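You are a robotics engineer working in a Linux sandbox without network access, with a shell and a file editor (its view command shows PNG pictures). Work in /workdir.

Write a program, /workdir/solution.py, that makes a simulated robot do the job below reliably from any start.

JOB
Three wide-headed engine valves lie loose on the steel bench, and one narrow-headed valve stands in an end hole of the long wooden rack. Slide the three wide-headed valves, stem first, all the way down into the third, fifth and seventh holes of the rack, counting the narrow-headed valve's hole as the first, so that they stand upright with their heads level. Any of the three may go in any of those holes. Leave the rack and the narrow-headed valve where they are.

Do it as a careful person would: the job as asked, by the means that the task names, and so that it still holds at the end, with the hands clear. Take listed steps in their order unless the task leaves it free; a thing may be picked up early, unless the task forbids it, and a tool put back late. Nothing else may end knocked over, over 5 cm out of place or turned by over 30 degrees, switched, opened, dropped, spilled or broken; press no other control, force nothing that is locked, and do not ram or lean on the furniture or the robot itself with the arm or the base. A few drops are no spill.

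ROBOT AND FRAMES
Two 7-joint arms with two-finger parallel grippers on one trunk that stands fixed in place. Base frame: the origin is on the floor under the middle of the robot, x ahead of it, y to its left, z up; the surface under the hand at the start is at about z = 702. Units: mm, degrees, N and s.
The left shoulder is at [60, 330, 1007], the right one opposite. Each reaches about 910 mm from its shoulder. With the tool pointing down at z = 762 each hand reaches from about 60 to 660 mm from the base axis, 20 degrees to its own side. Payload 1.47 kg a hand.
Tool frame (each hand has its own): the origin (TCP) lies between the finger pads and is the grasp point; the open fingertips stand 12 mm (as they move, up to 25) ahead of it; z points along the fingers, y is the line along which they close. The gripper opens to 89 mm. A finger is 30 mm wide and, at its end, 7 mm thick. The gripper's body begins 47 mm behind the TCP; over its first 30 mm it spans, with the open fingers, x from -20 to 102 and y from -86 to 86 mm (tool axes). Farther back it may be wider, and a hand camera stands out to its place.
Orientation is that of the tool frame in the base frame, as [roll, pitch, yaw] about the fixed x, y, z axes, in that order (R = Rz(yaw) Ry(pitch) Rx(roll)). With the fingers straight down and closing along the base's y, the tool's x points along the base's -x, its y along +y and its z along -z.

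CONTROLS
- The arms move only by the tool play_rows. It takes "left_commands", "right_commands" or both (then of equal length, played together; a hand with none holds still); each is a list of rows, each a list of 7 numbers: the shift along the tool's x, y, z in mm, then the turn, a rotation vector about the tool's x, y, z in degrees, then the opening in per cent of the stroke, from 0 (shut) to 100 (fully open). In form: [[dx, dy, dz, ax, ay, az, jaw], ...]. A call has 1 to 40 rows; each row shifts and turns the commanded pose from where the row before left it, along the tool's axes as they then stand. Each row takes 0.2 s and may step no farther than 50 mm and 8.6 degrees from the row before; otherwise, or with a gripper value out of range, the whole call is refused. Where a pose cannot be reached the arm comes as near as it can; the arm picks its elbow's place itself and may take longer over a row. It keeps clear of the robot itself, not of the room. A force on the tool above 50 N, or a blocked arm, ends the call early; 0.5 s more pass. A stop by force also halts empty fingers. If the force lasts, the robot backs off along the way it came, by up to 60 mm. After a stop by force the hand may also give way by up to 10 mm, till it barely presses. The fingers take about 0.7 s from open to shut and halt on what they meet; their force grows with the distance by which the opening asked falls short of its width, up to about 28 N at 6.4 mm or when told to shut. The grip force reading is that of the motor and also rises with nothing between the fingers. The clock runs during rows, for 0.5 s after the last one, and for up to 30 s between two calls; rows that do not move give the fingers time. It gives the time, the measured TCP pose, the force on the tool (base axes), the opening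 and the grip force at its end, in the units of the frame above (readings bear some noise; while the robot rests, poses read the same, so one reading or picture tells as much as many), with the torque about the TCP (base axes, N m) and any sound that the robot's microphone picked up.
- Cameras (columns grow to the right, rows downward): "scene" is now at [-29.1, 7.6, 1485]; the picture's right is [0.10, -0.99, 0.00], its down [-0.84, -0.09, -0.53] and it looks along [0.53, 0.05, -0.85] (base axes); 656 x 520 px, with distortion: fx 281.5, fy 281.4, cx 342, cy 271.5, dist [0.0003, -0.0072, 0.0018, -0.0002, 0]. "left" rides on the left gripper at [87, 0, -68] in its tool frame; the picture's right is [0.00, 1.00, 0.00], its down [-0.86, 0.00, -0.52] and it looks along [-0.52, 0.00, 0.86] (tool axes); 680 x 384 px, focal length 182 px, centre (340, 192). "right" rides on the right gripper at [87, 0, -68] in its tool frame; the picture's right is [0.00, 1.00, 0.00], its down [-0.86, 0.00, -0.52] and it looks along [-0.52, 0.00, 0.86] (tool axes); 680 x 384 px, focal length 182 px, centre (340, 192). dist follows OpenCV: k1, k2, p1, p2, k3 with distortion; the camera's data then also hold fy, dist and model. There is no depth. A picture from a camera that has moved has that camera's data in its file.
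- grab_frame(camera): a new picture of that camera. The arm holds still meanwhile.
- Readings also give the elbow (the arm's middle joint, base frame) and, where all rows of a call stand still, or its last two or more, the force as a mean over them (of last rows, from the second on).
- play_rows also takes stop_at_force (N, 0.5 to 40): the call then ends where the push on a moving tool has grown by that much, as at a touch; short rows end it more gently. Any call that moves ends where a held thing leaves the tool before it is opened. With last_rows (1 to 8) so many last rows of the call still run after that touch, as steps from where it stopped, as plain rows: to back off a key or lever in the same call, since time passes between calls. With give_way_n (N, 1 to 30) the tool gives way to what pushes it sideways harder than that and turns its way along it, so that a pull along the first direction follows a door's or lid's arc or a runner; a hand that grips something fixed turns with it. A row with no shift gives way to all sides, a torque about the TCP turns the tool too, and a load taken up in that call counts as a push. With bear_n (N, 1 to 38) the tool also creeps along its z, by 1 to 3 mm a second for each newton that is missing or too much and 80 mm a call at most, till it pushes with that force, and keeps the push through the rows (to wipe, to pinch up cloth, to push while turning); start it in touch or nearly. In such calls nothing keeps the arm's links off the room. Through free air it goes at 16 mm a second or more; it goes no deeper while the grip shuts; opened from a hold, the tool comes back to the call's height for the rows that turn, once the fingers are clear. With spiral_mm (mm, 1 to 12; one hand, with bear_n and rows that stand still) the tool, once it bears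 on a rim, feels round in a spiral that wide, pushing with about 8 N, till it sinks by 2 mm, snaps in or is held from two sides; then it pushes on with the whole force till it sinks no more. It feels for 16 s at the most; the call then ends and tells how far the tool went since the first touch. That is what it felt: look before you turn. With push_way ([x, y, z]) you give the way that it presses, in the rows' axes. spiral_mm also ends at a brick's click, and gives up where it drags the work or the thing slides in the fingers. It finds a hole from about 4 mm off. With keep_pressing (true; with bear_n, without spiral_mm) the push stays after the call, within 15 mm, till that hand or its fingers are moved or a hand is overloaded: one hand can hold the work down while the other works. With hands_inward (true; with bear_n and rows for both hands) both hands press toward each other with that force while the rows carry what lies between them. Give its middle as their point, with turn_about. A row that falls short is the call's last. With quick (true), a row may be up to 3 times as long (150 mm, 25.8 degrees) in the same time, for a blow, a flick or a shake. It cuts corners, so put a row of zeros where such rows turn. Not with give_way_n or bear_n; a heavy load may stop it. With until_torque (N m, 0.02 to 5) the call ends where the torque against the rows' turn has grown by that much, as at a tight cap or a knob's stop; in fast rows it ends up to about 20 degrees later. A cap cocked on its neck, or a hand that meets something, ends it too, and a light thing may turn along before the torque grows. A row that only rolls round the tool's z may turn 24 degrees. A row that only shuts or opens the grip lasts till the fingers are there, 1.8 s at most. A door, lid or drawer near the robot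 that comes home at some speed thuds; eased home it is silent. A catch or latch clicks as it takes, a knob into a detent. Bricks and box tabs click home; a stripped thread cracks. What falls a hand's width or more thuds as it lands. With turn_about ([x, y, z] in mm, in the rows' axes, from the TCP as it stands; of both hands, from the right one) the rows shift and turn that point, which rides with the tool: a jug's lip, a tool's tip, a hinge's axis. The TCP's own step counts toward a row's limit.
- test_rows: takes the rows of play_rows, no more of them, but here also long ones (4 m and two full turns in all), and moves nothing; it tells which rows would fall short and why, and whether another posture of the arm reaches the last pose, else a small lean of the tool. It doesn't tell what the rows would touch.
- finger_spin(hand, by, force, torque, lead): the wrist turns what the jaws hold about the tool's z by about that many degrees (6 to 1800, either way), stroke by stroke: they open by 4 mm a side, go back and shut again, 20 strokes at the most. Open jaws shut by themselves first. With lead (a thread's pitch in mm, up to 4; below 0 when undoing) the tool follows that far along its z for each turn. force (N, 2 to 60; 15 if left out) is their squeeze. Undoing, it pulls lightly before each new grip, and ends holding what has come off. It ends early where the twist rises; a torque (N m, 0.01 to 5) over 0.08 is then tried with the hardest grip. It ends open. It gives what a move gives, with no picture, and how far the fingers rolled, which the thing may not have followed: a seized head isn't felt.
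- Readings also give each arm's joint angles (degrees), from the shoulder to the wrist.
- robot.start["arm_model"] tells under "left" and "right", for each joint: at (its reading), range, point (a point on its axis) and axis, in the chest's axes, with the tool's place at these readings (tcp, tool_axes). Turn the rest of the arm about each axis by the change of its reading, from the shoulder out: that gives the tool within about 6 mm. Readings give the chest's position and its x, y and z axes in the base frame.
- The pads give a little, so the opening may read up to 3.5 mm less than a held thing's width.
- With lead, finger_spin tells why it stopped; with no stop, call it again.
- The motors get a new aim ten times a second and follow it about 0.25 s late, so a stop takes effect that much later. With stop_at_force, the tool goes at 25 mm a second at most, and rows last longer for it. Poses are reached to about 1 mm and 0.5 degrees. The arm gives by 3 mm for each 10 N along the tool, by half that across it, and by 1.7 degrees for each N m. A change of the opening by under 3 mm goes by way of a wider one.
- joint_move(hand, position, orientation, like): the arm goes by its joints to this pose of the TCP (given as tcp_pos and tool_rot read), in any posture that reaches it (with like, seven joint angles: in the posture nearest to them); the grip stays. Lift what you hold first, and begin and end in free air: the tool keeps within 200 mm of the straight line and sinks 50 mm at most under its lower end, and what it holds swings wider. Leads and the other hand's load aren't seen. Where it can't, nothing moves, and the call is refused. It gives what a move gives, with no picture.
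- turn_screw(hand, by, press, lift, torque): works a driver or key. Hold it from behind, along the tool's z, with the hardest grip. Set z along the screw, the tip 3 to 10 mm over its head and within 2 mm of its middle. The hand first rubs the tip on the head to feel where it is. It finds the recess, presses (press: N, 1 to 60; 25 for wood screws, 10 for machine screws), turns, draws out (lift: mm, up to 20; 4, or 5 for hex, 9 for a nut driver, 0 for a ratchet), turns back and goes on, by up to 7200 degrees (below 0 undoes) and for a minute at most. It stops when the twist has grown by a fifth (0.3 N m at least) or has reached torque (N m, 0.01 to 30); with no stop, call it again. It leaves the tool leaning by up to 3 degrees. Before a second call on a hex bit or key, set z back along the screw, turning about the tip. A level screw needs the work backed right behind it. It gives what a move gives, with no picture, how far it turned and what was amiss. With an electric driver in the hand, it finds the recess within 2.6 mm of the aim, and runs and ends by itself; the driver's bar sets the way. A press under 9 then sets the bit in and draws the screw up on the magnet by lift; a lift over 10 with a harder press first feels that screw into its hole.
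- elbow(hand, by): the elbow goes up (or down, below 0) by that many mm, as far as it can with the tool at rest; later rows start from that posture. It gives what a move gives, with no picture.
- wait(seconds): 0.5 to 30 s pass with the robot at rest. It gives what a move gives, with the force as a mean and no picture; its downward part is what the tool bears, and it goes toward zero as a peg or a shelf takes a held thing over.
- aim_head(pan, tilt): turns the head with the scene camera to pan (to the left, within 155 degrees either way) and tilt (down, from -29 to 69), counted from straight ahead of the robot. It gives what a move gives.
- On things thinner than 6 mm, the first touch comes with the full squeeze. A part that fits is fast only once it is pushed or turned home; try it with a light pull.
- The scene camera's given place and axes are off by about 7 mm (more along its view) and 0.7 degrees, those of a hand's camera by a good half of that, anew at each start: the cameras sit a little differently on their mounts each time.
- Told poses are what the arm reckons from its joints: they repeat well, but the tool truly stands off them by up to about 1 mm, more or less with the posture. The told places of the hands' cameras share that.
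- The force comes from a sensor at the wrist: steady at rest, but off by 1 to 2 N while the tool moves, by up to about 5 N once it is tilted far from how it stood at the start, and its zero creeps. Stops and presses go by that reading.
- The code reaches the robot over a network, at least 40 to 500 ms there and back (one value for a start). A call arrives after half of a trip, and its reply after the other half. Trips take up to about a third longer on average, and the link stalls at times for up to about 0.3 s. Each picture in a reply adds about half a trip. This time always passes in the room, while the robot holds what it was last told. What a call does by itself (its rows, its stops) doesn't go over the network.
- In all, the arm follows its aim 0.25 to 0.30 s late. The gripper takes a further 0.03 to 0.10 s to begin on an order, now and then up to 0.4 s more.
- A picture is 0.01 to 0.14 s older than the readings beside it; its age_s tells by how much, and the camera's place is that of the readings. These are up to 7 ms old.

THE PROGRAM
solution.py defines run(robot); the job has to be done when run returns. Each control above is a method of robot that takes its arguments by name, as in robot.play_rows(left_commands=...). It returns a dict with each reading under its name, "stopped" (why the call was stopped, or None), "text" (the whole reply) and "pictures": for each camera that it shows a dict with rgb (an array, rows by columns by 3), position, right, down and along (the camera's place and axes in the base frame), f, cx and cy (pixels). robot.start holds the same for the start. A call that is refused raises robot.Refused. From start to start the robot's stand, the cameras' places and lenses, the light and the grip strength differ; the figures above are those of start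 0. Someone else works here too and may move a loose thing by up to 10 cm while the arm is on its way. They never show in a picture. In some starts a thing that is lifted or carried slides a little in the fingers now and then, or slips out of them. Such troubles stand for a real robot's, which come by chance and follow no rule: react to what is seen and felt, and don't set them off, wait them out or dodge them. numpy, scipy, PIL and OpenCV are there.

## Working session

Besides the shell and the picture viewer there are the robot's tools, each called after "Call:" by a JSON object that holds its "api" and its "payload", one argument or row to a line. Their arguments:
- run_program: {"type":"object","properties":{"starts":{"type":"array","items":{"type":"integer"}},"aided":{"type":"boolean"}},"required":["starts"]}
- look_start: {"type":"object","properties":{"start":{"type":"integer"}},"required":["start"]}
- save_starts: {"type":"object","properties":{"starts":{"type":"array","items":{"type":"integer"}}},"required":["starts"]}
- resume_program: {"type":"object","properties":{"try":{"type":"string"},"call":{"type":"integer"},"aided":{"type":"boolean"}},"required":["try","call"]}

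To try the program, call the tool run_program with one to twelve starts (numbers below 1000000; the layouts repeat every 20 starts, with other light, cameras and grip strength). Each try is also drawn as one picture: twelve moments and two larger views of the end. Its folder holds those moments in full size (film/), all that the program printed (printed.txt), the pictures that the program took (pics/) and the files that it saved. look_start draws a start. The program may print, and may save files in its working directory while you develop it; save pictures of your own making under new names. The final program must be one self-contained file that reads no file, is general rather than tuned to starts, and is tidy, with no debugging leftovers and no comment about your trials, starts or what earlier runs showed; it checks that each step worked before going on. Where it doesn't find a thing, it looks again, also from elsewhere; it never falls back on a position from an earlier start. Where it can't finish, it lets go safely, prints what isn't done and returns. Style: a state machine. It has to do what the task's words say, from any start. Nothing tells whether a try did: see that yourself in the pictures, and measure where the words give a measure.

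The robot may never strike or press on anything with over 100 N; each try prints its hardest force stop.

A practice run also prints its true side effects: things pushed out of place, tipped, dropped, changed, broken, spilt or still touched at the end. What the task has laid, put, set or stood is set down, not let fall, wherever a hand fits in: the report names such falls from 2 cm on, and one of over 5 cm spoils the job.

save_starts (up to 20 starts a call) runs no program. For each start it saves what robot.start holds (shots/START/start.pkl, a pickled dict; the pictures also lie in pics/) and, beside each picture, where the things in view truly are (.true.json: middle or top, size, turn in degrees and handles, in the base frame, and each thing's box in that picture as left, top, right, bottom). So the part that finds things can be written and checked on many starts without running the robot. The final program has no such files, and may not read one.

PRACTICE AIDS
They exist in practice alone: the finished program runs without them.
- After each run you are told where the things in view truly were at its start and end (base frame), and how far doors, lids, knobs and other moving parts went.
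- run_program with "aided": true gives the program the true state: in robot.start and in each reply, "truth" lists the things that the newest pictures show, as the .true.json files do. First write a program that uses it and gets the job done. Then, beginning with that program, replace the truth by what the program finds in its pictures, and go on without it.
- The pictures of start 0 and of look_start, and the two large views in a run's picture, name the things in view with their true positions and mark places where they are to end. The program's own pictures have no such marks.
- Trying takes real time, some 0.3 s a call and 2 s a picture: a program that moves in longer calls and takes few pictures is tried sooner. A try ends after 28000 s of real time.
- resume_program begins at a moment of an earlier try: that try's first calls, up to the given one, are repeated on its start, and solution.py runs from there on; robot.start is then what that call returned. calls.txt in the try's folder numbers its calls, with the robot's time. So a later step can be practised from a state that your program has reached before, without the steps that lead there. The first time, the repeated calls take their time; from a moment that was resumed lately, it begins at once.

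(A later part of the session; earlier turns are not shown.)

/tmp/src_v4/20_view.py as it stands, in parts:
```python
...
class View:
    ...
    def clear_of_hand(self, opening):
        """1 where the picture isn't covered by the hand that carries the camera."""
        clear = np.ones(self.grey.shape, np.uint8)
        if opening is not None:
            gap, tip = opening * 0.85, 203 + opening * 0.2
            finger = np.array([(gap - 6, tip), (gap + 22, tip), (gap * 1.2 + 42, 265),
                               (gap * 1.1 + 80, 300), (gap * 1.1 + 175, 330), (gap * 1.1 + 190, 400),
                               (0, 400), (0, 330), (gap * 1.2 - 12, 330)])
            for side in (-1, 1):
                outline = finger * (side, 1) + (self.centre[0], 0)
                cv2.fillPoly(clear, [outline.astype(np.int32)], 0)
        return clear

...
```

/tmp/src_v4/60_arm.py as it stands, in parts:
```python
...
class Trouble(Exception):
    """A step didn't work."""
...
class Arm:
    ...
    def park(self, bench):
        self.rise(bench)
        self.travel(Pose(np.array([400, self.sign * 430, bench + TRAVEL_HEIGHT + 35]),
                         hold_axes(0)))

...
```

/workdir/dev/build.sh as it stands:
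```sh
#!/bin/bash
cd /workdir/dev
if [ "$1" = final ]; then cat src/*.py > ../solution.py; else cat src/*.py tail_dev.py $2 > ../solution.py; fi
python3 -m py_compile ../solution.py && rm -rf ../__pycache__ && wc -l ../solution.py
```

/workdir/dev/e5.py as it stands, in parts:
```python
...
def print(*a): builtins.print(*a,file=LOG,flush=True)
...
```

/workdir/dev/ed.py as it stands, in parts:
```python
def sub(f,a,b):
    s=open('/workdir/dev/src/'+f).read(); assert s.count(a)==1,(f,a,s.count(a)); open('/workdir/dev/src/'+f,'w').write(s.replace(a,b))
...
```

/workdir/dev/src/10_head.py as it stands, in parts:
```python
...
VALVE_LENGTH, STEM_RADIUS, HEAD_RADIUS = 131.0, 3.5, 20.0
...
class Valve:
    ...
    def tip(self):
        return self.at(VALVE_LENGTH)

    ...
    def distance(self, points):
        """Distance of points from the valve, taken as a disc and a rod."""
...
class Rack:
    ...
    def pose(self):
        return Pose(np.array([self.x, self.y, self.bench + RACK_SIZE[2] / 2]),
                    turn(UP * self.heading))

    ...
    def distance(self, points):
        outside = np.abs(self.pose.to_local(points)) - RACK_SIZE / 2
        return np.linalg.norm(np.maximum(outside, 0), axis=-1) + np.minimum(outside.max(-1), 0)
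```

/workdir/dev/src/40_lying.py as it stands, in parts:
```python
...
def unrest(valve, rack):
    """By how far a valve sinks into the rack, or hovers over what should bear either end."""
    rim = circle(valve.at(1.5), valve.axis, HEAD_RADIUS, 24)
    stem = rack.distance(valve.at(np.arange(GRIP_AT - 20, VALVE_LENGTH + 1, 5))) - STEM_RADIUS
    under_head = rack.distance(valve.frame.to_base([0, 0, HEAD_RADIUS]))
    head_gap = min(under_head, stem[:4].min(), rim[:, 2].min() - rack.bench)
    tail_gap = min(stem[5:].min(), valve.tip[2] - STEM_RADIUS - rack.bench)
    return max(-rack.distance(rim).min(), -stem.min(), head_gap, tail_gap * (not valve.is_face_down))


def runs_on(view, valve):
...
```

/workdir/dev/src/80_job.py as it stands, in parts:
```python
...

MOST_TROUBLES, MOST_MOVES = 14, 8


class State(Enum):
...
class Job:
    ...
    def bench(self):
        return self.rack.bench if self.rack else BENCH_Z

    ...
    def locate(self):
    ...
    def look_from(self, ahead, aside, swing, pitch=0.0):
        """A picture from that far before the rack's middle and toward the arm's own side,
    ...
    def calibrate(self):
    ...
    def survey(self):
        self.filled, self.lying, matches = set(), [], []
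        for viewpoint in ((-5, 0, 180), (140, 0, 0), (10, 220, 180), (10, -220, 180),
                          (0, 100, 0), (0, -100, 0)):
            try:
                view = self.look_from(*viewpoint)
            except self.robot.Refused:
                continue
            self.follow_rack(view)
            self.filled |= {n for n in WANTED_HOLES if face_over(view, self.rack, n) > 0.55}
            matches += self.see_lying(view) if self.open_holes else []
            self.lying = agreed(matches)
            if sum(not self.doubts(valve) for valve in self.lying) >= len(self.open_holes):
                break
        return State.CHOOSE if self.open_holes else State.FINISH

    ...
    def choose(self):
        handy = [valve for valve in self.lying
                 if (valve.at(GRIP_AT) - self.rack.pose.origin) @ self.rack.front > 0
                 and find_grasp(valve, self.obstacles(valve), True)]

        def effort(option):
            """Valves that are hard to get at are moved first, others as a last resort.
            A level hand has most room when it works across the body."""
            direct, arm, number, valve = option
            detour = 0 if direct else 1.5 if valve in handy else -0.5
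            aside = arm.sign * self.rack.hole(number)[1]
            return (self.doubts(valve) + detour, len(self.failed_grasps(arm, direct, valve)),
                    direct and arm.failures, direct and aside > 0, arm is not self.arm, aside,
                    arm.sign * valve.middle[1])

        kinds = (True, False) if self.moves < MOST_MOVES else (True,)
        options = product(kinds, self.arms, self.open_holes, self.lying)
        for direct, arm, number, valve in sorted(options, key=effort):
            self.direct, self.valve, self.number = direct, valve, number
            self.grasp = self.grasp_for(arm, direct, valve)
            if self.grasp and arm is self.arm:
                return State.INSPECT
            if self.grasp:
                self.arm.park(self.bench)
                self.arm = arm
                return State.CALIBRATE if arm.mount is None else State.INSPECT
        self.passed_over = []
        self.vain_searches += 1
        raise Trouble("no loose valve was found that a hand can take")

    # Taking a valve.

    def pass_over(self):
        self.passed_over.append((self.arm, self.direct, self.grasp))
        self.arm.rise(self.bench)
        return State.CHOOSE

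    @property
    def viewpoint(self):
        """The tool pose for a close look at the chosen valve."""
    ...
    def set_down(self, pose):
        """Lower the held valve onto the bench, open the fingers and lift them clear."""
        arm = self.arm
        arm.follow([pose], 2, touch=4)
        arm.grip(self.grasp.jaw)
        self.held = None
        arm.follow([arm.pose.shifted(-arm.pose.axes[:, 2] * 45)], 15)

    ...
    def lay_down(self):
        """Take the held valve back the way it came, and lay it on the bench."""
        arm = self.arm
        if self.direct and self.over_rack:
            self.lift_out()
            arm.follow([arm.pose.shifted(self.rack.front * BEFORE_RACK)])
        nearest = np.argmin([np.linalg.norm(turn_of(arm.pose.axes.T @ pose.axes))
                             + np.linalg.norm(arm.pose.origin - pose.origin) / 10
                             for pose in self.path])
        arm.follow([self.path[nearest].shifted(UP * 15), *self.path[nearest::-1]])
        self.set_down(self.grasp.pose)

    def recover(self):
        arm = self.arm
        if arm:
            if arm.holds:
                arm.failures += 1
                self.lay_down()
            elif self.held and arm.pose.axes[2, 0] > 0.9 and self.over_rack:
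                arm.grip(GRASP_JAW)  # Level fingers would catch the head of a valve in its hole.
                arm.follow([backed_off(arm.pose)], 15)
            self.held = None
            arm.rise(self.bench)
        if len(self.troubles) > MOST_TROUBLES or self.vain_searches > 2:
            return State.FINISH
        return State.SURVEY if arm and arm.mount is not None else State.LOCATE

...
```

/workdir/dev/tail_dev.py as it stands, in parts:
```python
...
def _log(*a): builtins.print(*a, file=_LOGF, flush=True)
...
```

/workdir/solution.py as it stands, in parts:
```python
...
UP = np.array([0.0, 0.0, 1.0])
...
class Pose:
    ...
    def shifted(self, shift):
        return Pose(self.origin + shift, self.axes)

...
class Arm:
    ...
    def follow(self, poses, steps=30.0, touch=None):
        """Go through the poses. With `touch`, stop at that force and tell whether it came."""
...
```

```bash
cd /workdir; grep -h -B1 -A1 REFUSED runs/02[0-9]_*/log.txt runs/030*/log.txt | cut -c1-330 | head -60; echo; grep -c REFUSED runs/02[04]_*/log.txt
```

```text
305 recover>SURVEY p31-30 cpu0 
   REFUSED joint_move it found no way there; nothing moved
337 survey>CHOOSE p31-35 cpu12 filled [] lying [ 405.  -189.1]h150t60 [353.3 -51.7]h4 [421.2  82.4]h-158t60
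--
113 carry>CHOOSE p14-14 cpu0 
   REFUSED joint_move it found no way there; nothing moved
115 inspect>CHOOSE p15-14 cpu0 [ 552.6 -114.8] h-109 t83 direct roll 12 jaw 22 hole 5 true [551.0, -114.0, 714.0] t83
--
151 inspect>PLAN p15-15 cpu2 [350.8 122.4] h6 t83 INDIRECT roll 40 jaw 19 hole 3 true [353.0, 121.0, 714.0] t83
   REFUSED joint_move it found no way there; nothing moved
156 plan>CHOOSE p16-15 cpu0 
--
62 carry>SURVEY p7-7 cpu0 
   REFUSED joint_move it found no way there; nothing moved
   REFUSED joint_move it found no way there; nothing moved
90 survey>CHOOSE p8-11 cpu16 filled [] lying [406.5  46.9]h2 [406.3 -72.1]h2
--
124 carry>SURVEY p14-14 cpu0 
   REFUSED joint_move it found no way there; nothing moved
   REFUSED joint_move it found no way there; nothing moved
154 survey>CHOOSE p15-18 cpu18 filled [] lying [589.9  10.9]h6t60 [406.  -71.9]h2
165 inspect>PLAN p19-19 cpu5 [593.2   8.8] h4 t60 INDIRECT roll 0 jaw 36.0 hole 3 true [593.0, 9.0, 738.0] t60
   REFUSED joint_move it found no way there; nothing moved
172 plan>CHOOSE p20-19 cpu0 
--
219 inspect>PLAN p26-26 cpu3 [591.2  10.2] h5 t60 INDIRECT roll 0 jaw 36.0 hole 7 true [593.0, 9.0, 738.0] t60
   REFUSED joint_move it found no way there; nothing moved
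224 plan>CHOOSE p27-26 cpu0 
--
518 inspect>PLAN p60-60 cpu7 [592.7   9.5] h5 t60 INDIRECT roll 0 jaw 36.0 hole 5 true [593.0, 9.0, 738.0] t60
   REFUSED joint_move it found no way there; nothing moved
526 plan>CHOOSE p61-60 cpu0 
536 inspect>PLAN p61-61 cpu6 [592.4   9.1] h5 t60 INDIRECT roll 0 jaw 36.0 hole 3 true [593.0, 9.0, 738.0] t60
   REFUSED joint_move it found no way there; nothing moved
543 plan>CHOOSE p62-61 cpu0 
--
543 recover>SURVEY p62-61 cpu0 
   REFUSED joint_move it found no way there; nothing moved
   REFUSED joint_move it found no way there; nothing moved
577 survey>CHOOSE p62-65 cpu19 filled [7] lying [589.4  10.7]h6t60
587 inspect>PLAN p66-66 cpu4 [591.6   9.5] h5 t60 INDIRECT roll 0 jaw 36.0 hole 3 true [593.0, 9.0, 738.0] t60
   REFUSED joint_move it found no way there; nothing moved
592 plan>CHOOSE p67-66 cpu0 
603 inspect>PLAN p67-67 cpu4 [591.8  10.3] h5 t60 INDIRECT roll 0 jaw 36.0 hole 5 true [593.0, 9.0, 738.0] t60
   REFUSED joint_move it found no way there; nothing moved
609 plan>CHOOSE p68-67 cpu0 
--
644 inspect>PLAN p71-71 cpu4 [592.3  10.6] h6 t60 INDIRECT roll 0 jaw 36.0 hole 5 true [593.0, 9.0, 738.0] t60
   REFUSED joint_move it found no way there; nothing moved
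650 plan>CHOOSE p72-71 cpu0 
659 inspect>PLAN p72-72 cpu5 [592.3   8.9] h5 t60 INDIRECT roll 0 jaw 36.0 hole 3 true [593.0, 9.0, 738.0] t60
   REFUSED joint_move it found no way there; nothing moved
666 plan>CHOOSE p73-72 cpu0 
   REFUSED joint_move it found no way there; nothing moved
668 inspect>CHOOSE p73-72 cpu0 [263.4 297.4] h-92 t83 direct roll 0 jaw 36.0 hole 3 true [643.0, 215.0, 725.0] t93
--
61 carry>SURVEY p7-7 cpu0 
   REFUSED joint_move it found no way there; nothing moved
95 survey>CHOOSE p8-11 cpu23 filled [] lying [406.9  46.5]h2 [405.3 -72.6]h3 [625.3 -37.3]h-120
--

runs/020_start100/log.txt:0
runs/020_start101/log.txt:0
runs/020_start102/log.txt:0
runs/020_start103/log.txt:0
runs/020_start104/log.txt:0
runs/020_start105/log.txt:0
runs/024_start106/log.txt:0
runs/024_start107/log.txt:0
runs/024_start108/log.txt:2
runs/024_start109/log.txt:0
runs/024_start110/log.txt:0
runs/024_start111/log.txt:0
```

```bash
cd /workdir; cat dev/story.py; nproc
```

```text
import sys,re,pickle,glob
for d in sorted(glob.glob(f'/workdir/runs/{sys.argv[1]}*')):
    L=pickle.load(open(d+'/log.pkl','rb')); print('==',d[14:]); lines=open(d+'/log.txt').read().split('\n'); last=None
    for i,l in enumerate(lines):
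        o=None
        if 'INDUCED' in l or 'slipped' in l:
            m=next((re.search(r'survey>\w+ p(\d+)',x) for x in lines[i:] if 'survey>' in x),None)
            vs=[(*[int(c) for c in t['centre']],t['tilt']) for t in L[int(m[1])]['reply'].get('truth',[]) if t['name']=='inlet valve' and not(770<t['centre'][2]<780 and t['tilt']<2)] if m else ''
            o=(l.strip()[:18] if 'IND' in l else l[:30]+' SLIP')+f' -> {vs}'
        elif 'TROUBLE' in l: o=l[:110]
        elif 'INDIRECT' in l or ('inspect>CHOOSE' in l): o=re.sub(r'cpu\d+ |true.*','',l)[:100]
        elif re.search('plan>CHOOSE|move_into|release>|Error',l): o=re.sub(r'cpu\d+ ','',l)[:70]
        elif 'survey>' in l and len(sys.argv)>2: o=re.sub(r'cpu\d+ ','',l)[:130]
        if o: print('  ',o)
2
```

```bash
cd /workdir; for d in $(grep -l REFUSED runs/02[4-9]_*/log.txt runs/030*/log.txt); do echo == $d; grep calibrate $d | cut -c1-90 | head -3; done; d=$(ls -d runs/029*); grep -n "joint_move" $d/calls.txt | tail -30 | cut -c1-260
```

```text
== runs/024_start108/log.txt
30 calibrate>SURVEY p1-3 cpu1 left rack 479.7 -2.3 269.9 701.9 mount [-1.4  1.2 -6.6 -0.2 
657 calibrate>SURVEY p65-67 cpu1 right rack 480.3 -2.4 270.3 700.9 mount [-0.8  1.   3.3  
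== runs/025_start108/log.txt
609 calibrate>SURVEY p1-3 cpu1 left rack 479.8 -2.1 270.0 702.1 mount [-1.1  1.4 -6.8 -0.2
778 calibrate>SURVEY p15-17 cpu1 right rack 480.1 -2.7 270.1 701.2 mount [-0.6  2.2  3.3  
== runs/028_start110/log.txt
28 calibrate>SURVEY p1-3 cpu1 right rack 529.5 48.5 270.3 701.8 mount [ 3.6  2.2  3.3  0.1
292 calibrate>SURVEY p25-27 cpu1 left rack 530.1 47.9 270.1 701.0 mount [-1.8  2.9 -5.2  0
== runs/029_start10/log.txt
456 calibrate>SURVEY p1-3 cpu1 right rack 530.9 47.6 269.9 701.4 mount [ 3.2 -3.1  2.   0.
== runs/030_start13/log.txt
425 calibrate>SURVEY p1-3 cpu1 right rack 479.8 -2.4 270.1 701.5 mount [ 2.9 -2.4 -9.1  0.
453 calibrate>SURVEY p5-7 cpu1 left rack 480.0 -3.3 269.8 701.3 mount [ 2.5  1.5 -4.4  0.2
183:183 370.7 s joint_move
186:186 379.6 s joint_move
190:190 390.2 s joint_move
215:215 439.0 s joint_move
217:217 441.0 s joint_move
222:222 447.4 s joint_move
225:225 451.6 s joint_move
228:228 455.4 s joint_move
231:231 457.7 s joint_move
234:234 466.0 s joint_move
237:237 473.7 s joint_move
240:240 480.2 s joint_move
244:244 488.5 s joint_move
268:268 537.9 s joint_move
271:271 546.9 s joint_move
274:274 555.2 s joint_move
277:277 563.7 s joint_move
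281:281 573.3 s joint_move
306:306 622.0 s joint_move
309:309 633.0 s joint_move
312:312 641.5 s joint_move
315:315 649.8 s joint_move
318:318 660.4 s joint_move
321:321 670.5 s joint_move
324:324 678.2 s joint_move
327:327 686.7 s joint_move
330:330 697.2 s joint_move
333:333 707.2 s joint_move
336:336 714.6 s joint_move
339:339 723.5 s joint_move
```

```bash
cd /workdir; cat dev/x_map.py; cat dev/kin.py | head -60
```

```text
def run(robot):
    np.set_printoptions(precision=0, suppress=True, linewidth=200)
    rack = Rack(480, -52, 270)
    side = 'left'; arm = Arm(robot, side); s = 1
    Arm(robot, 'right').park(702)
    arm.grip(8)
    J = lambda: f"{np.array(arm.reading[side + '_joint angles'])} {np.array(arm.reading[side + '_elbow'])}"
    for like in ([5, 45, 65, 105, -45, 75], [-15, 70, 95, 105, -70, 90]):
        for vy in (-173, -53, -3):
            v = Valve.lying((354, vy), 2, 702); g = Grasp.of(v, 0, 36, 36, 0)
            p = g.above(240)
            arm.reading = robot.joint_move(hand=side, position=p.origin.tolist(), orientation=Rotation.from_matrix(p.axes).as_euler('xyz', degrees=True).tolist(), like=like + [-90])
            _log(like, 'valve', vy, J())
            arm.follow([g.above(75), g.above(45)], [35, 5]); _log('     down', J())
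            path = [p.shifted(UP * 45) for p in raising_path(g, s * 75 - 2, np.array([385, vy, 0]), s, 702)]
            n = len(path)
            try:
                for a, b in ((0, n - 20), (n - 20, n - 16), (n - 16, n - 12), (n - 12, n)):
                    t = arm.reading['clock']; arm.follow(path[a:b]); _log('     ', b - a, round(arm.reading['clock'] - t, 1), J())
            except Trouble as e: _log('     ', e, J())
            arm.rise(702)
class Kin:
    def __init__(s,model,chest_pos,chest_axes):
        C=np.array(chest_axes,float).T; c=np.array(chest_pos,float)
        s.at=np.array(model['at'],float); s.lim=np.array(model['range'],float)
        s.pt=np.array(model['point'],float)@C.T+c
        s.ax=np.array([unit(C@a) for a in model['axis']])
        s.tcp=C@np.array(model['tcp'],float)+c
        s.R=Rot.from_matrix(C@np.array(model['tool_axes'],float).T).as_matrix()
    def fk(s,q):
        R=np.eye(3); t=np.zeros(3); P=[];A=[]
        turns=Rot.from_rotvec(s.ax*np.radians(np.asarray(q)-s.at)[:,None]).as_matrix()
        for i in range(7):
            P.append(R@s.pt[i]+t); A.append(R@s.ax[i])
            t=t+R@(s.pt[i]-turns[i]@s.pt[i]); R=R@turns[i]
        return R@s.tcp+t,R@s.R,np.array(P),np.array(A)
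    def ik(s,p,R,q,iters=60):
        q=np.array(q,float); mid=s.lim.mean(1); half=(s.lim[:,1]-s.lim[:,0])/2
        for it in range(iters):
            t,Q,P,A=s.fk(q)
            e=np.r_[(p-t)/300,Rot.from_matrix(R@Q.T).as_rotvec()]
            J=np.vstack([np.cross(A,t-P).T/300,A.T])
            Ji=J.T@np.linalg.inv(J@J.T+1e-4*np.eye(6))
            u=(q-mid)/half
            null=(np.eye(7)-Ji@J)@(-0.5*u**5)*(it<iters-8)
            dq=np.degrees(Ji@e+null); dq*=min(1,25/max(1e-9,abs(dq).max()))
            q=np.clip(q+dq,s.lim[:,0],s.lim[:,1])
        return q,np.linalg.norm(e)
    def margin(s,q): return min((q-s.lim[:,0]).min(),(s.lim[:,1]-q).min())
```

```bash
cd /workdir/dev; cat > x_views.py <<'E'

def run(robot):
    np.set_printoptions(precision=0, suppress=True, linewidth=200)
    job = Job(robot)
    job.locate(); job.calibrate()
    _log('rack', job.rack)
    for arm in (job.arm, *[a for a in job.arms if a is not job.arm]):
        job.arm = arm
        arm.look = lambda: None
        for vp in ((-5, 0, 180), (140, 0, 0), (10, 220, 180), (10, -220, 180), (0, 100, 0), (0, -100, 0), (10, -150, 150), (10, -150, 90), (30,-100,0), (30,-100,45)):
            try:
                job.look_from(*vp); _log(arm.side, vp, 'ok', arm.pose.origin)
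            except robot.Refused as e: _log(arm.side, vp, 'REFUSED')
            except Trouble as e: _log(arm.side, vp, 'TROUBLE', e)
        arm.park(job.bench)
E
./build.sh dev x_views.py; for r in 020_start100 020_start101 020_start102 020_start103 020_start104 020_start105 024_start106 024_start107 024_start108 024_start109 024_start110 024_start111; do echo $r $(grep -m1 calibrate ../runs/$r/log.txt | cut -c1-70); done
```

```text
1733 ../solution.py
020_start100 24 calibrate>SURVEY p1-3 cpu1 left rack 480.3 -51.9 270.0 702.3 mount
020_start101 22 calibrate>SURVEY p1-3 cpu1 right rack 530.0 47.2 270.3 701.4 mount
020_start102 33 calibrate>SURVEY p1-3 cpu1 right rack 481.3 -0.9 270.0 702.1 mount
020_start103 25 calibrate>SURVEY p1-3 cpu1 left rack 480.1 -52.9 270.1 701.8 mount
020_start104 23 calibrate>SURVEY p1-3 cpu1 right rack 530.2 48.5 270.3 700.6 mount
020_start105 27 calibrate>SURVEY p1-3 cpu1 left rack 479.6 -3.4 270.2 701.1 mount [
024_start106 25 calibrate>SURVEY p1-3 cpu1 left rack 479.8 -52.3 269.7 701.9 mount
024_start107 30 calibrate>SURVEY p1-3 cpu1 right rack 530.2 48.2 270.0 702.6 mount
024_start108 30 calibrate>SURVEY p1-3 cpu1 left rack 479.7 -2.3 269.9 701.9 mount [
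024_start109 25 calibrate>SURVEY p1-3 cpu1 left rack 480.6 -52.9 270.0 701.7 mount
024_start110 28 calibrate>SURVEY p1-3 cpu1 right rack 529.4 48.5 270.3 701.8 mount
024_start111 29 calibrate>SURVEY p1-3 cpu1 left rack 480.7 -2.5 270.0 702.2 mount [
```

Call:
{"api": "run_program", "payload": {
  "starts": [0,1],
  "aided": true
}}

```text
start 0: the program ran to its end; ended at 108 s after 59 calls; force stops 0; side effects: none; picture: runs/031_start0/film.png
truly, at the start (base frame, mm): inlet valve middle [354.0, 67.0, 714.0], turned -64.0 degrees; rack hole 3 top [480.0, 20.0, 710.0], turned 180.0 degrees; inlet valve middle [354.0, -53.0, 714.0], turned -64.0 degrees; rack hole 5 top [480.0, -76.0, 710.0], turned 180.0 degrees; inlet valve middle [354.0, -173.0, 714.0], turned -64.0 degrees; rack hole 7 top [480.0, -172.0, 710.0], turned 180.0 degrees; exhaust valve middle [480.0, 116.0, 775.0], turned 180.0 degrees; cam bearing cap middle [565.0, 193.0, 713.0], turned -178.0 degrees; cam bearing cap middle [568.0, 151.0, 713.0], turned -179.0 degrees; valve stem seal middle [565.0, 246.0, 712.0], turned 180.0 degrees; valve stem seal middle [534.0, 246.0, 712.0], turned 180.0 degrees; valve stem seal middle [596.0, 246.0, 712.0], turned 180.0 degrees; valve stem seal middle [549.0, 270.0, 712.0], turned 180.0 degrees; cam bearing cap middle [563.0, 109.0, 713.0], turned 179.0 degrees; valve stem seal middle [581.0, 270.0, 712.0], turned 180.0 degrees; seal tray middle [565.0, 270.0, 709.0], turned 180.0 degrees
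truly, at the end (base frame, mm): inlet valve middle [354.0, 67.0, 714.0], turned -64.0 degrees; rack hole 3 top [480.0, 20.0, 710.0], turned 180.0 degrees; inlet valve middle [354.0, -53.0, 714.0], turned -64.0 degrees; rack hole 5 top [480.0, -76.0, 710.0], turned 180.0 degrees; inlet valve middle [354.0, -173.0, 714.0], turned -64.0 degrees; rack hole 7 top [480.0, -172.0, 710.0], turned 180.0 degrees; wire brush middle [530.0, 475.0, 722.0], turned -90.0 degrees; valve stem seal middle [534.0, 294.0, 712.0], turned 180.0 degrees; paint brush middle [600.0, 480.0, 710.0], turned -88.0 degrees; valve stem seal middle [565.0, 294.0, 712.0], turned 180.0 degrees; valve stem seal middle [549.0, 270.0, 712.0], turned 180.0 degrees; valve stem seal middle [534.0, 246.0, 712.0], turned 180.0 degrees; valve stem seal middle [596.0, 294.0, 712.0], turned 180.0 degrees; seal tray middle [565.0, 270.0, 709.0], turned 180.0 degrees; valve stem seal middle [581.0, 270.0, 712.0], turned 180.0 degrees; exhaust valve middle [480.0, 116.0, 775.0], turned 180.0 degrees
truly, parts that move: second valve guide slides from 0 (shut) to 1 (open) mm: 0 at the start, 0 to 0 on the way, 0 at the end; third valve guide slides from 0 (shut) to 1 (open) mm: 0 at the start, 0 to 0 on the way, 0 at the end; fourth valve guide slides from 0 (shut) to 1 (open) mm: 0 at the start, 0 to 0 on the way, 0 at the end; fifth valve guide slides from 0 (shut) to 1 (open) mm: 0 at the start, 0 to 0 on the way, 0 at the end; sixth valve guide slides from 0 (shut) to 1 (open) mm: 0 at the start, 0 to 0 on the way, 0 at the end

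start 1: the program ran to its end; ended at 100 s after 57 calls; force stops 0; side effects: none; picture: runs/031_start1/film.png
truly, at the start (base frame, mm): inlet valve middle [404.0, 167.0, 714.0], turned -64.0 degrees; rack hole 3 top [530.0, 120.0, 710.0], turned 180.0 degrees; inlet valve middle [404.0, 47.0, 714.0], turned -64.0 degrees; rack hole 5 top [530.0, 24.0, 710.0], turned 180.0 degrees; inlet valve middle [404.0, -73.0, 714.0], turned -64.0 degrees; rack hole 7 top [530.0, -72.0, 710.0], turned 180.0 degrees; exhaust valve middle [530.0, 216.0, 775.0], turned 180.0 degrees; wooden valve rack middle [530.0, 48.0, 727.0], turned 180.0 degrees; cream rag middle [802.0, -121.0, 838.0], its own corners [[813.0, -70.0, 820.0], [744.0, -95.0, 843.0], [789.0, -161.0, 815.0], [851.0, -125.0, 834.0]], 53% lying open; cam bearing cap middle [618.0, 251.0, 713.0], turned -179.0 degrees; valve stem seal middle [584.0, 346.0, 712.0], turned 180.0 degrees; cam bearing cap middle [615.0, 293.0, 713.0], turned -178.0 degrees; cam bearing cap middle [613.0, 209.0, 713.0], turned 179.0 degrees; cam bearing cap middle [617.0, 167.0, 713.0], turned 179.0 degrees; valve stem seal middle [615.0, 346.0, 712.0], turned 180.0 degrees; valve stem seal middle [599.0, 370.0, 712.0], turned 180.0 degrees
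truly, at the end (base frame, mm): inlet valve middle [404.0, 167.0, 714.0], turned -64.0 degrees; rack hole 3 top [530.0, 120.0, 710.0], turned 180.0 degrees; inlet valve middle [404.0, 47.0, 714.0], turned -64.0 degrees; rack hole 5 top [530.0, 24.0, 710.0], turned 180.0 degrees; inlet valve middle [404.0, -73.0, 714.0], turned -64.0 degrees; rack hole 7 top [530.0, -72.0, 710.0], turned 180.0 degrees; exhaust valve middle [530.0, 216.0, 775.0], turned 180.0 degrees; valve stem seal middle [584.0, 394.0, 712.0], turned 180.0 degrees; wire brush middle [580.0, 575.0, 722.0], turned -90.0 degrees; valve stem seal middle [584.0, 346.0, 712.0], turned 180.0 degrees; valve stem seal middle [599.0, 370.0, 712.0], turned 180.0 degrees; valve stem seal middle [615.0, 394.0, 712.0], turned 180.0 degrees; valve stem seal middle [615.0, 346.0, 712.0], turned 180.0 degrees; seal tray middle [615.0, 370.0, 709.0], turned 180.0 degrees; valve stem seal middle [631.0, 370.0, 712.0], turned 180.0 degrees; valve stem seal middle [646.0, 394.0, 712.0], turned 180.0 degrees
truly, parts that move: second valve guide slides from 0 (shut) to 1 (open) mm: 0 at the start, 0 to 0 on the way, 0 at the end; third valve guide slides from 0 (shut) to 1 (open) mm: 0 at the start, 0 to 0 on the way, 0 at the end; fourth valve guide slides from 0 (shut) to 1 (open) mm: 0 at the start, 0 to 0 on the way, 0 at the end; fifth valve guide slides from 0 (shut) to 1 (open) mm: 0 at the start, 0 to 0 on the way, 0 at the end
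```

```bash
cd /workdir; cat runs/031_start0/log.txt runs/031_start1/log.txt; cd dev; ./build.sh dev
```

```text
rack Rack(x=np.float64(479.60456346765864), y=np.float64(-52.12245124962554), heading=np.float64(269.823918268282), bench=np.float64(701.5576480077057))
left (-5, 0, 180) ok [398. -52. 966.]
left (140, 0, 0) ok [427. -52. 966.]
left (10, 220, 180) ok [383. 168. 967.]
left (10, -220, 180) ok [ 382. -272.  966.]
left (0, 100, 0) ok [567.  48. 966.]
left (0, -100, 0) REFUSED
left (10, -150, 150) ok [ 394. -159.  966.]
left (10, -150, 90) ok [ 469. -115.  967.]
left (30, -100, 0) ok [ 536. -153.  966.]
left (30, -100, 45) ok [512. -90. 967.]
right (-5, 0, 180) ok [398. -52. 967.]
right (140, 0, 0) ok [427. -52. 966.]
right (10, 220, 180) ok [ 382. -272.  967.]
right (10, -220, 180) ok [383. 168. 967.]
right (0, 100, 0) ok [ 566. -153.  966.]
right (0, -100, 0) ok [567.  48. 967.]
right (10, -150, 150) ok [394.  54. 966.]
right (10, -150, 90) ok [470.  11. 966.]
right (30, -100, 0) ok [537.  48. 967.]
right (30, -100, 45) ok [511. -14. 967.]
rack Rack(x=np.float64(530.5588712228808), y=np.float64(48.41988288369903), heading=np.float64(270.13887710226834), bench=np.float64(701.4061945097864))
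right (-5, 0, 180) ok [448.  48. 967.]
right (140, 0, 0) ok [477.  48. 967.]
right (10, 220, 180) ok [ 434. -172.  966.]
right (10, -220, 180) REFUSED
right (0, 100, 0) ok [618. -51. 966.]
right (0, -100, 0) REFUSED
right (10, -150, 150) ok [445. 154. 966.]
right (10, -150, 90) ok [520. 111. 966.]
right (30, -100, 0) REFUSED
right (30, -100, 45) ok [561.  87. 966.]
left (-5, 0, 180) ok [448.  48. 966.]
left (140, 0, 0) ok [478.  48. 966.]
left (10, 220, 180) ok [433. 268. 966.]
left (10, -220, 180) ok [ 434. -172.  966.]
left (0, 100, 0) ok [618. 149. 966.]
left (0, -100, 0) ok [617. -51. 966.]
left (10, -150, 150) ok [446. -58. 966.]
left (10, -150, 90) ok [521. -15. 966.]
left (30, -100, 0) ok [587. -51. 967.]
left (30, -100, 45) ok [562.  10. 967.]
1718 ../solution.py
```

```bash
cd /workdir/dev; cp -r src /tmp/src_v5; cat > /tmp/e.py <<'E'
exec(open('/workdir/dev/ed.py').read())
f='80_job.py'
sub(f,'''            if self.grasp and arm is self.arm:
                return State.INSPECT
            if self.grasp:
                self.arm.park(self.bench)
                self.arm = arm
                return State.CALIBRATE if arm.mount is None else State.INSPECT
        self.passed_over = []
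        self.vain_searches += 1
        raise Trouble("no loose valve was found that a hand can take")
''','''            if self.grasp:
                return self.go_on_with(arm, State.INSPECT)
        self.troubles.append("no loose valve was found that a hand can take")
        self.passed_over = []
        self.vain_searches += 1
        if self.vain_searches > MOST_VAIN_SEARCHES:
            return State.FINISH
        other = next(arm for arm in self.arms if arm is not self.arm)
        return self.go_on_with(other, State.SURVEY)

    def go_on_with(self, arm, state):
        """Make an arm the working one; its camera is measured before its first use."""
        if arm is not self.arm:
            self.arm.park(self.bench)
            self.arm = arm
        return State.CALIBRATE if arm.mount is None else state
''')
sub(f,'''        if len(self.troubles) > MOST_TROUBLES or self.vain_searches > 2:
''','''        if len(self.troubles) > MOST_TROUBLES:
''')
sub(f,'''MOST_TROUBLES, MOST_MOVES = 14, 8
''','''MOST_TROUBLES, MOST_MOVES, MOST_VAIN_SEARCHES = 14, 8, 3
# Where the camera looks from: before the rack, toward the arm's own side, and its swing.
VIEWPOINTS = ((-5, 0, 180), (140, 0, 0), (10, 220, 180), (10, -220, 180), (0, 100, 0), (0, -100, 0))
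''')
sub(f,'''        for viewpoint in ((-5, 0, 180), (140, 0, 0), (10, 220, 180), (10, -220, 180),
                          (0, 100, 0), (0, -100, 0)):
''','''        for viewpoint in VIEWPOINTS:
''')
sub('40_lying.py','''    tail_gap = min(stem[5:].min(), valve.tip[2] - STEM_RADIUS - rack.bench)
    return max(-rack.distance(rim).min(), -stem.min(), head_gap, tail_gap * (not valve.is_face_down))
''','''    tail_gap = min(stem[5:].min(), valve.tip[2] - STEM_RADIUS - rack.bench)
    sunk = -min(rack.distance(rim).min(), stem.min())
    return max(sunk, head_gap, 0 if valve.is_face_down else tail_gap)
''')
E
cat ed.py; python3 /tmp/e.py; awk 'length>100{print FILENAME": "FNR": "length}' src/*.py; python3 -m pyflakes src/80_job.py 2>&1 | head -2; cat src/*.py > /tmp/all.py; python3 - <<'E'
import ast,re
s=open('/tmp/all.py').read(); t=ast.parse(s)
names=set()
for n in ast.walk(t):
    if isinstance(n,(ast.FunctionDef,ast.ClassDef)): names.add(n.name)
    if isinstance(n,ast.Name) and isinstance(n.ctx,ast.Store): names.add(n.id)
    if isinstance(n,ast.Attribute) and isinstance(n.ctx,ast.Store): names.add(n.attr)
    if isinstance(n,ast.alias): names.add(n.asname or n.name)
    if isinstance(n,ast.arg): names.add(n.arg)
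print([n for n in names if len(re.findall(r'\b'+n+r'\b',s))<2])
E
```

```text
def sub(f,a,b):
    s=open('/workdir/dev/src/'+f).read(); assert s.count(a)==1,(f,a,s.count(a)); open('/workdir/dev/src/'+f,'w').write(s.replace(a,b))
def between(f,a,b,new):
    s=open('/workdir/dev/src/'+f).read(); i=s.index(a); j=s.index(b,i); open('/workdir/dev/src/'+f,'w').write(s[:i]+new+s[j:])
src/20_view.py: 35: 101
python3.13: No module named pyflakes
[]
```

```bash
cd /workdir/dev; cat > /tmp/e.py <<'E'
exec(open('/workdir/dev/ed.py').read())
sub('20_view.py','''            finger = np.array([(gap - 6, tip), (gap + 22, tip), (gap * 1.2 + 42, 265),
                               (gap * 1.1 + 80, 300), (gap * 1.1 + 175, 330), (gap * 1.1 + 190, 400),
                               (0, 400), (0, 330), (gap * 1.2 - 12, 330)])
''','''            finger = np.array([
                (gap - 6, tip), (gap + 22, tip), (gap * 1.2 + 42, 265), (gap * 1.1 + 80, 300),
                (gap * 1.1 + 175, 330), (gap * 1.1 + 190, 400), (0, 400), (0, 330),
                (gap * 1.2 - 12, 330)])
''')
f='80_job.py'
sub(f,'''        """Take the held valve back the way it came, and lay it on the bench."""
        arm = self.arm
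        if self.direct and self.over_rack:
''','''        """Take the held valve back the way it came, and lay it on the bench. If that way
        has failed already, lower it where it is."""
        arm, path, self.path = self.arm, self.path, None
        if path is None:
            self.set_down(arm.pose.shifted(UP * (self.bench - arm.pose.origin[2])))
            return
        if self.direct and self.over_rack:
''')
sub(f,'''                             for pose in self.path])
        arm.follow([self.path[nearest].shifted(UP * 15), *self.path[nearest::-1]])
''','''                             for pose in path])
        arm.follow([path[nearest].shifted(UP * 15), *path[nearest::-1]])
''')
sub(f,'''        """Lower the held valve onto the bench, open the fingers and lift them clear."""''','''        """Lower the held valve till it touches, open the fingers and draw them clear."""''')
E
python3 /tmp/e.py; ./build.sh final; awk 'length>100{print FILENAME": "FNR": "length}' ../solution.py
```

```text
1664 ../solution.py
```

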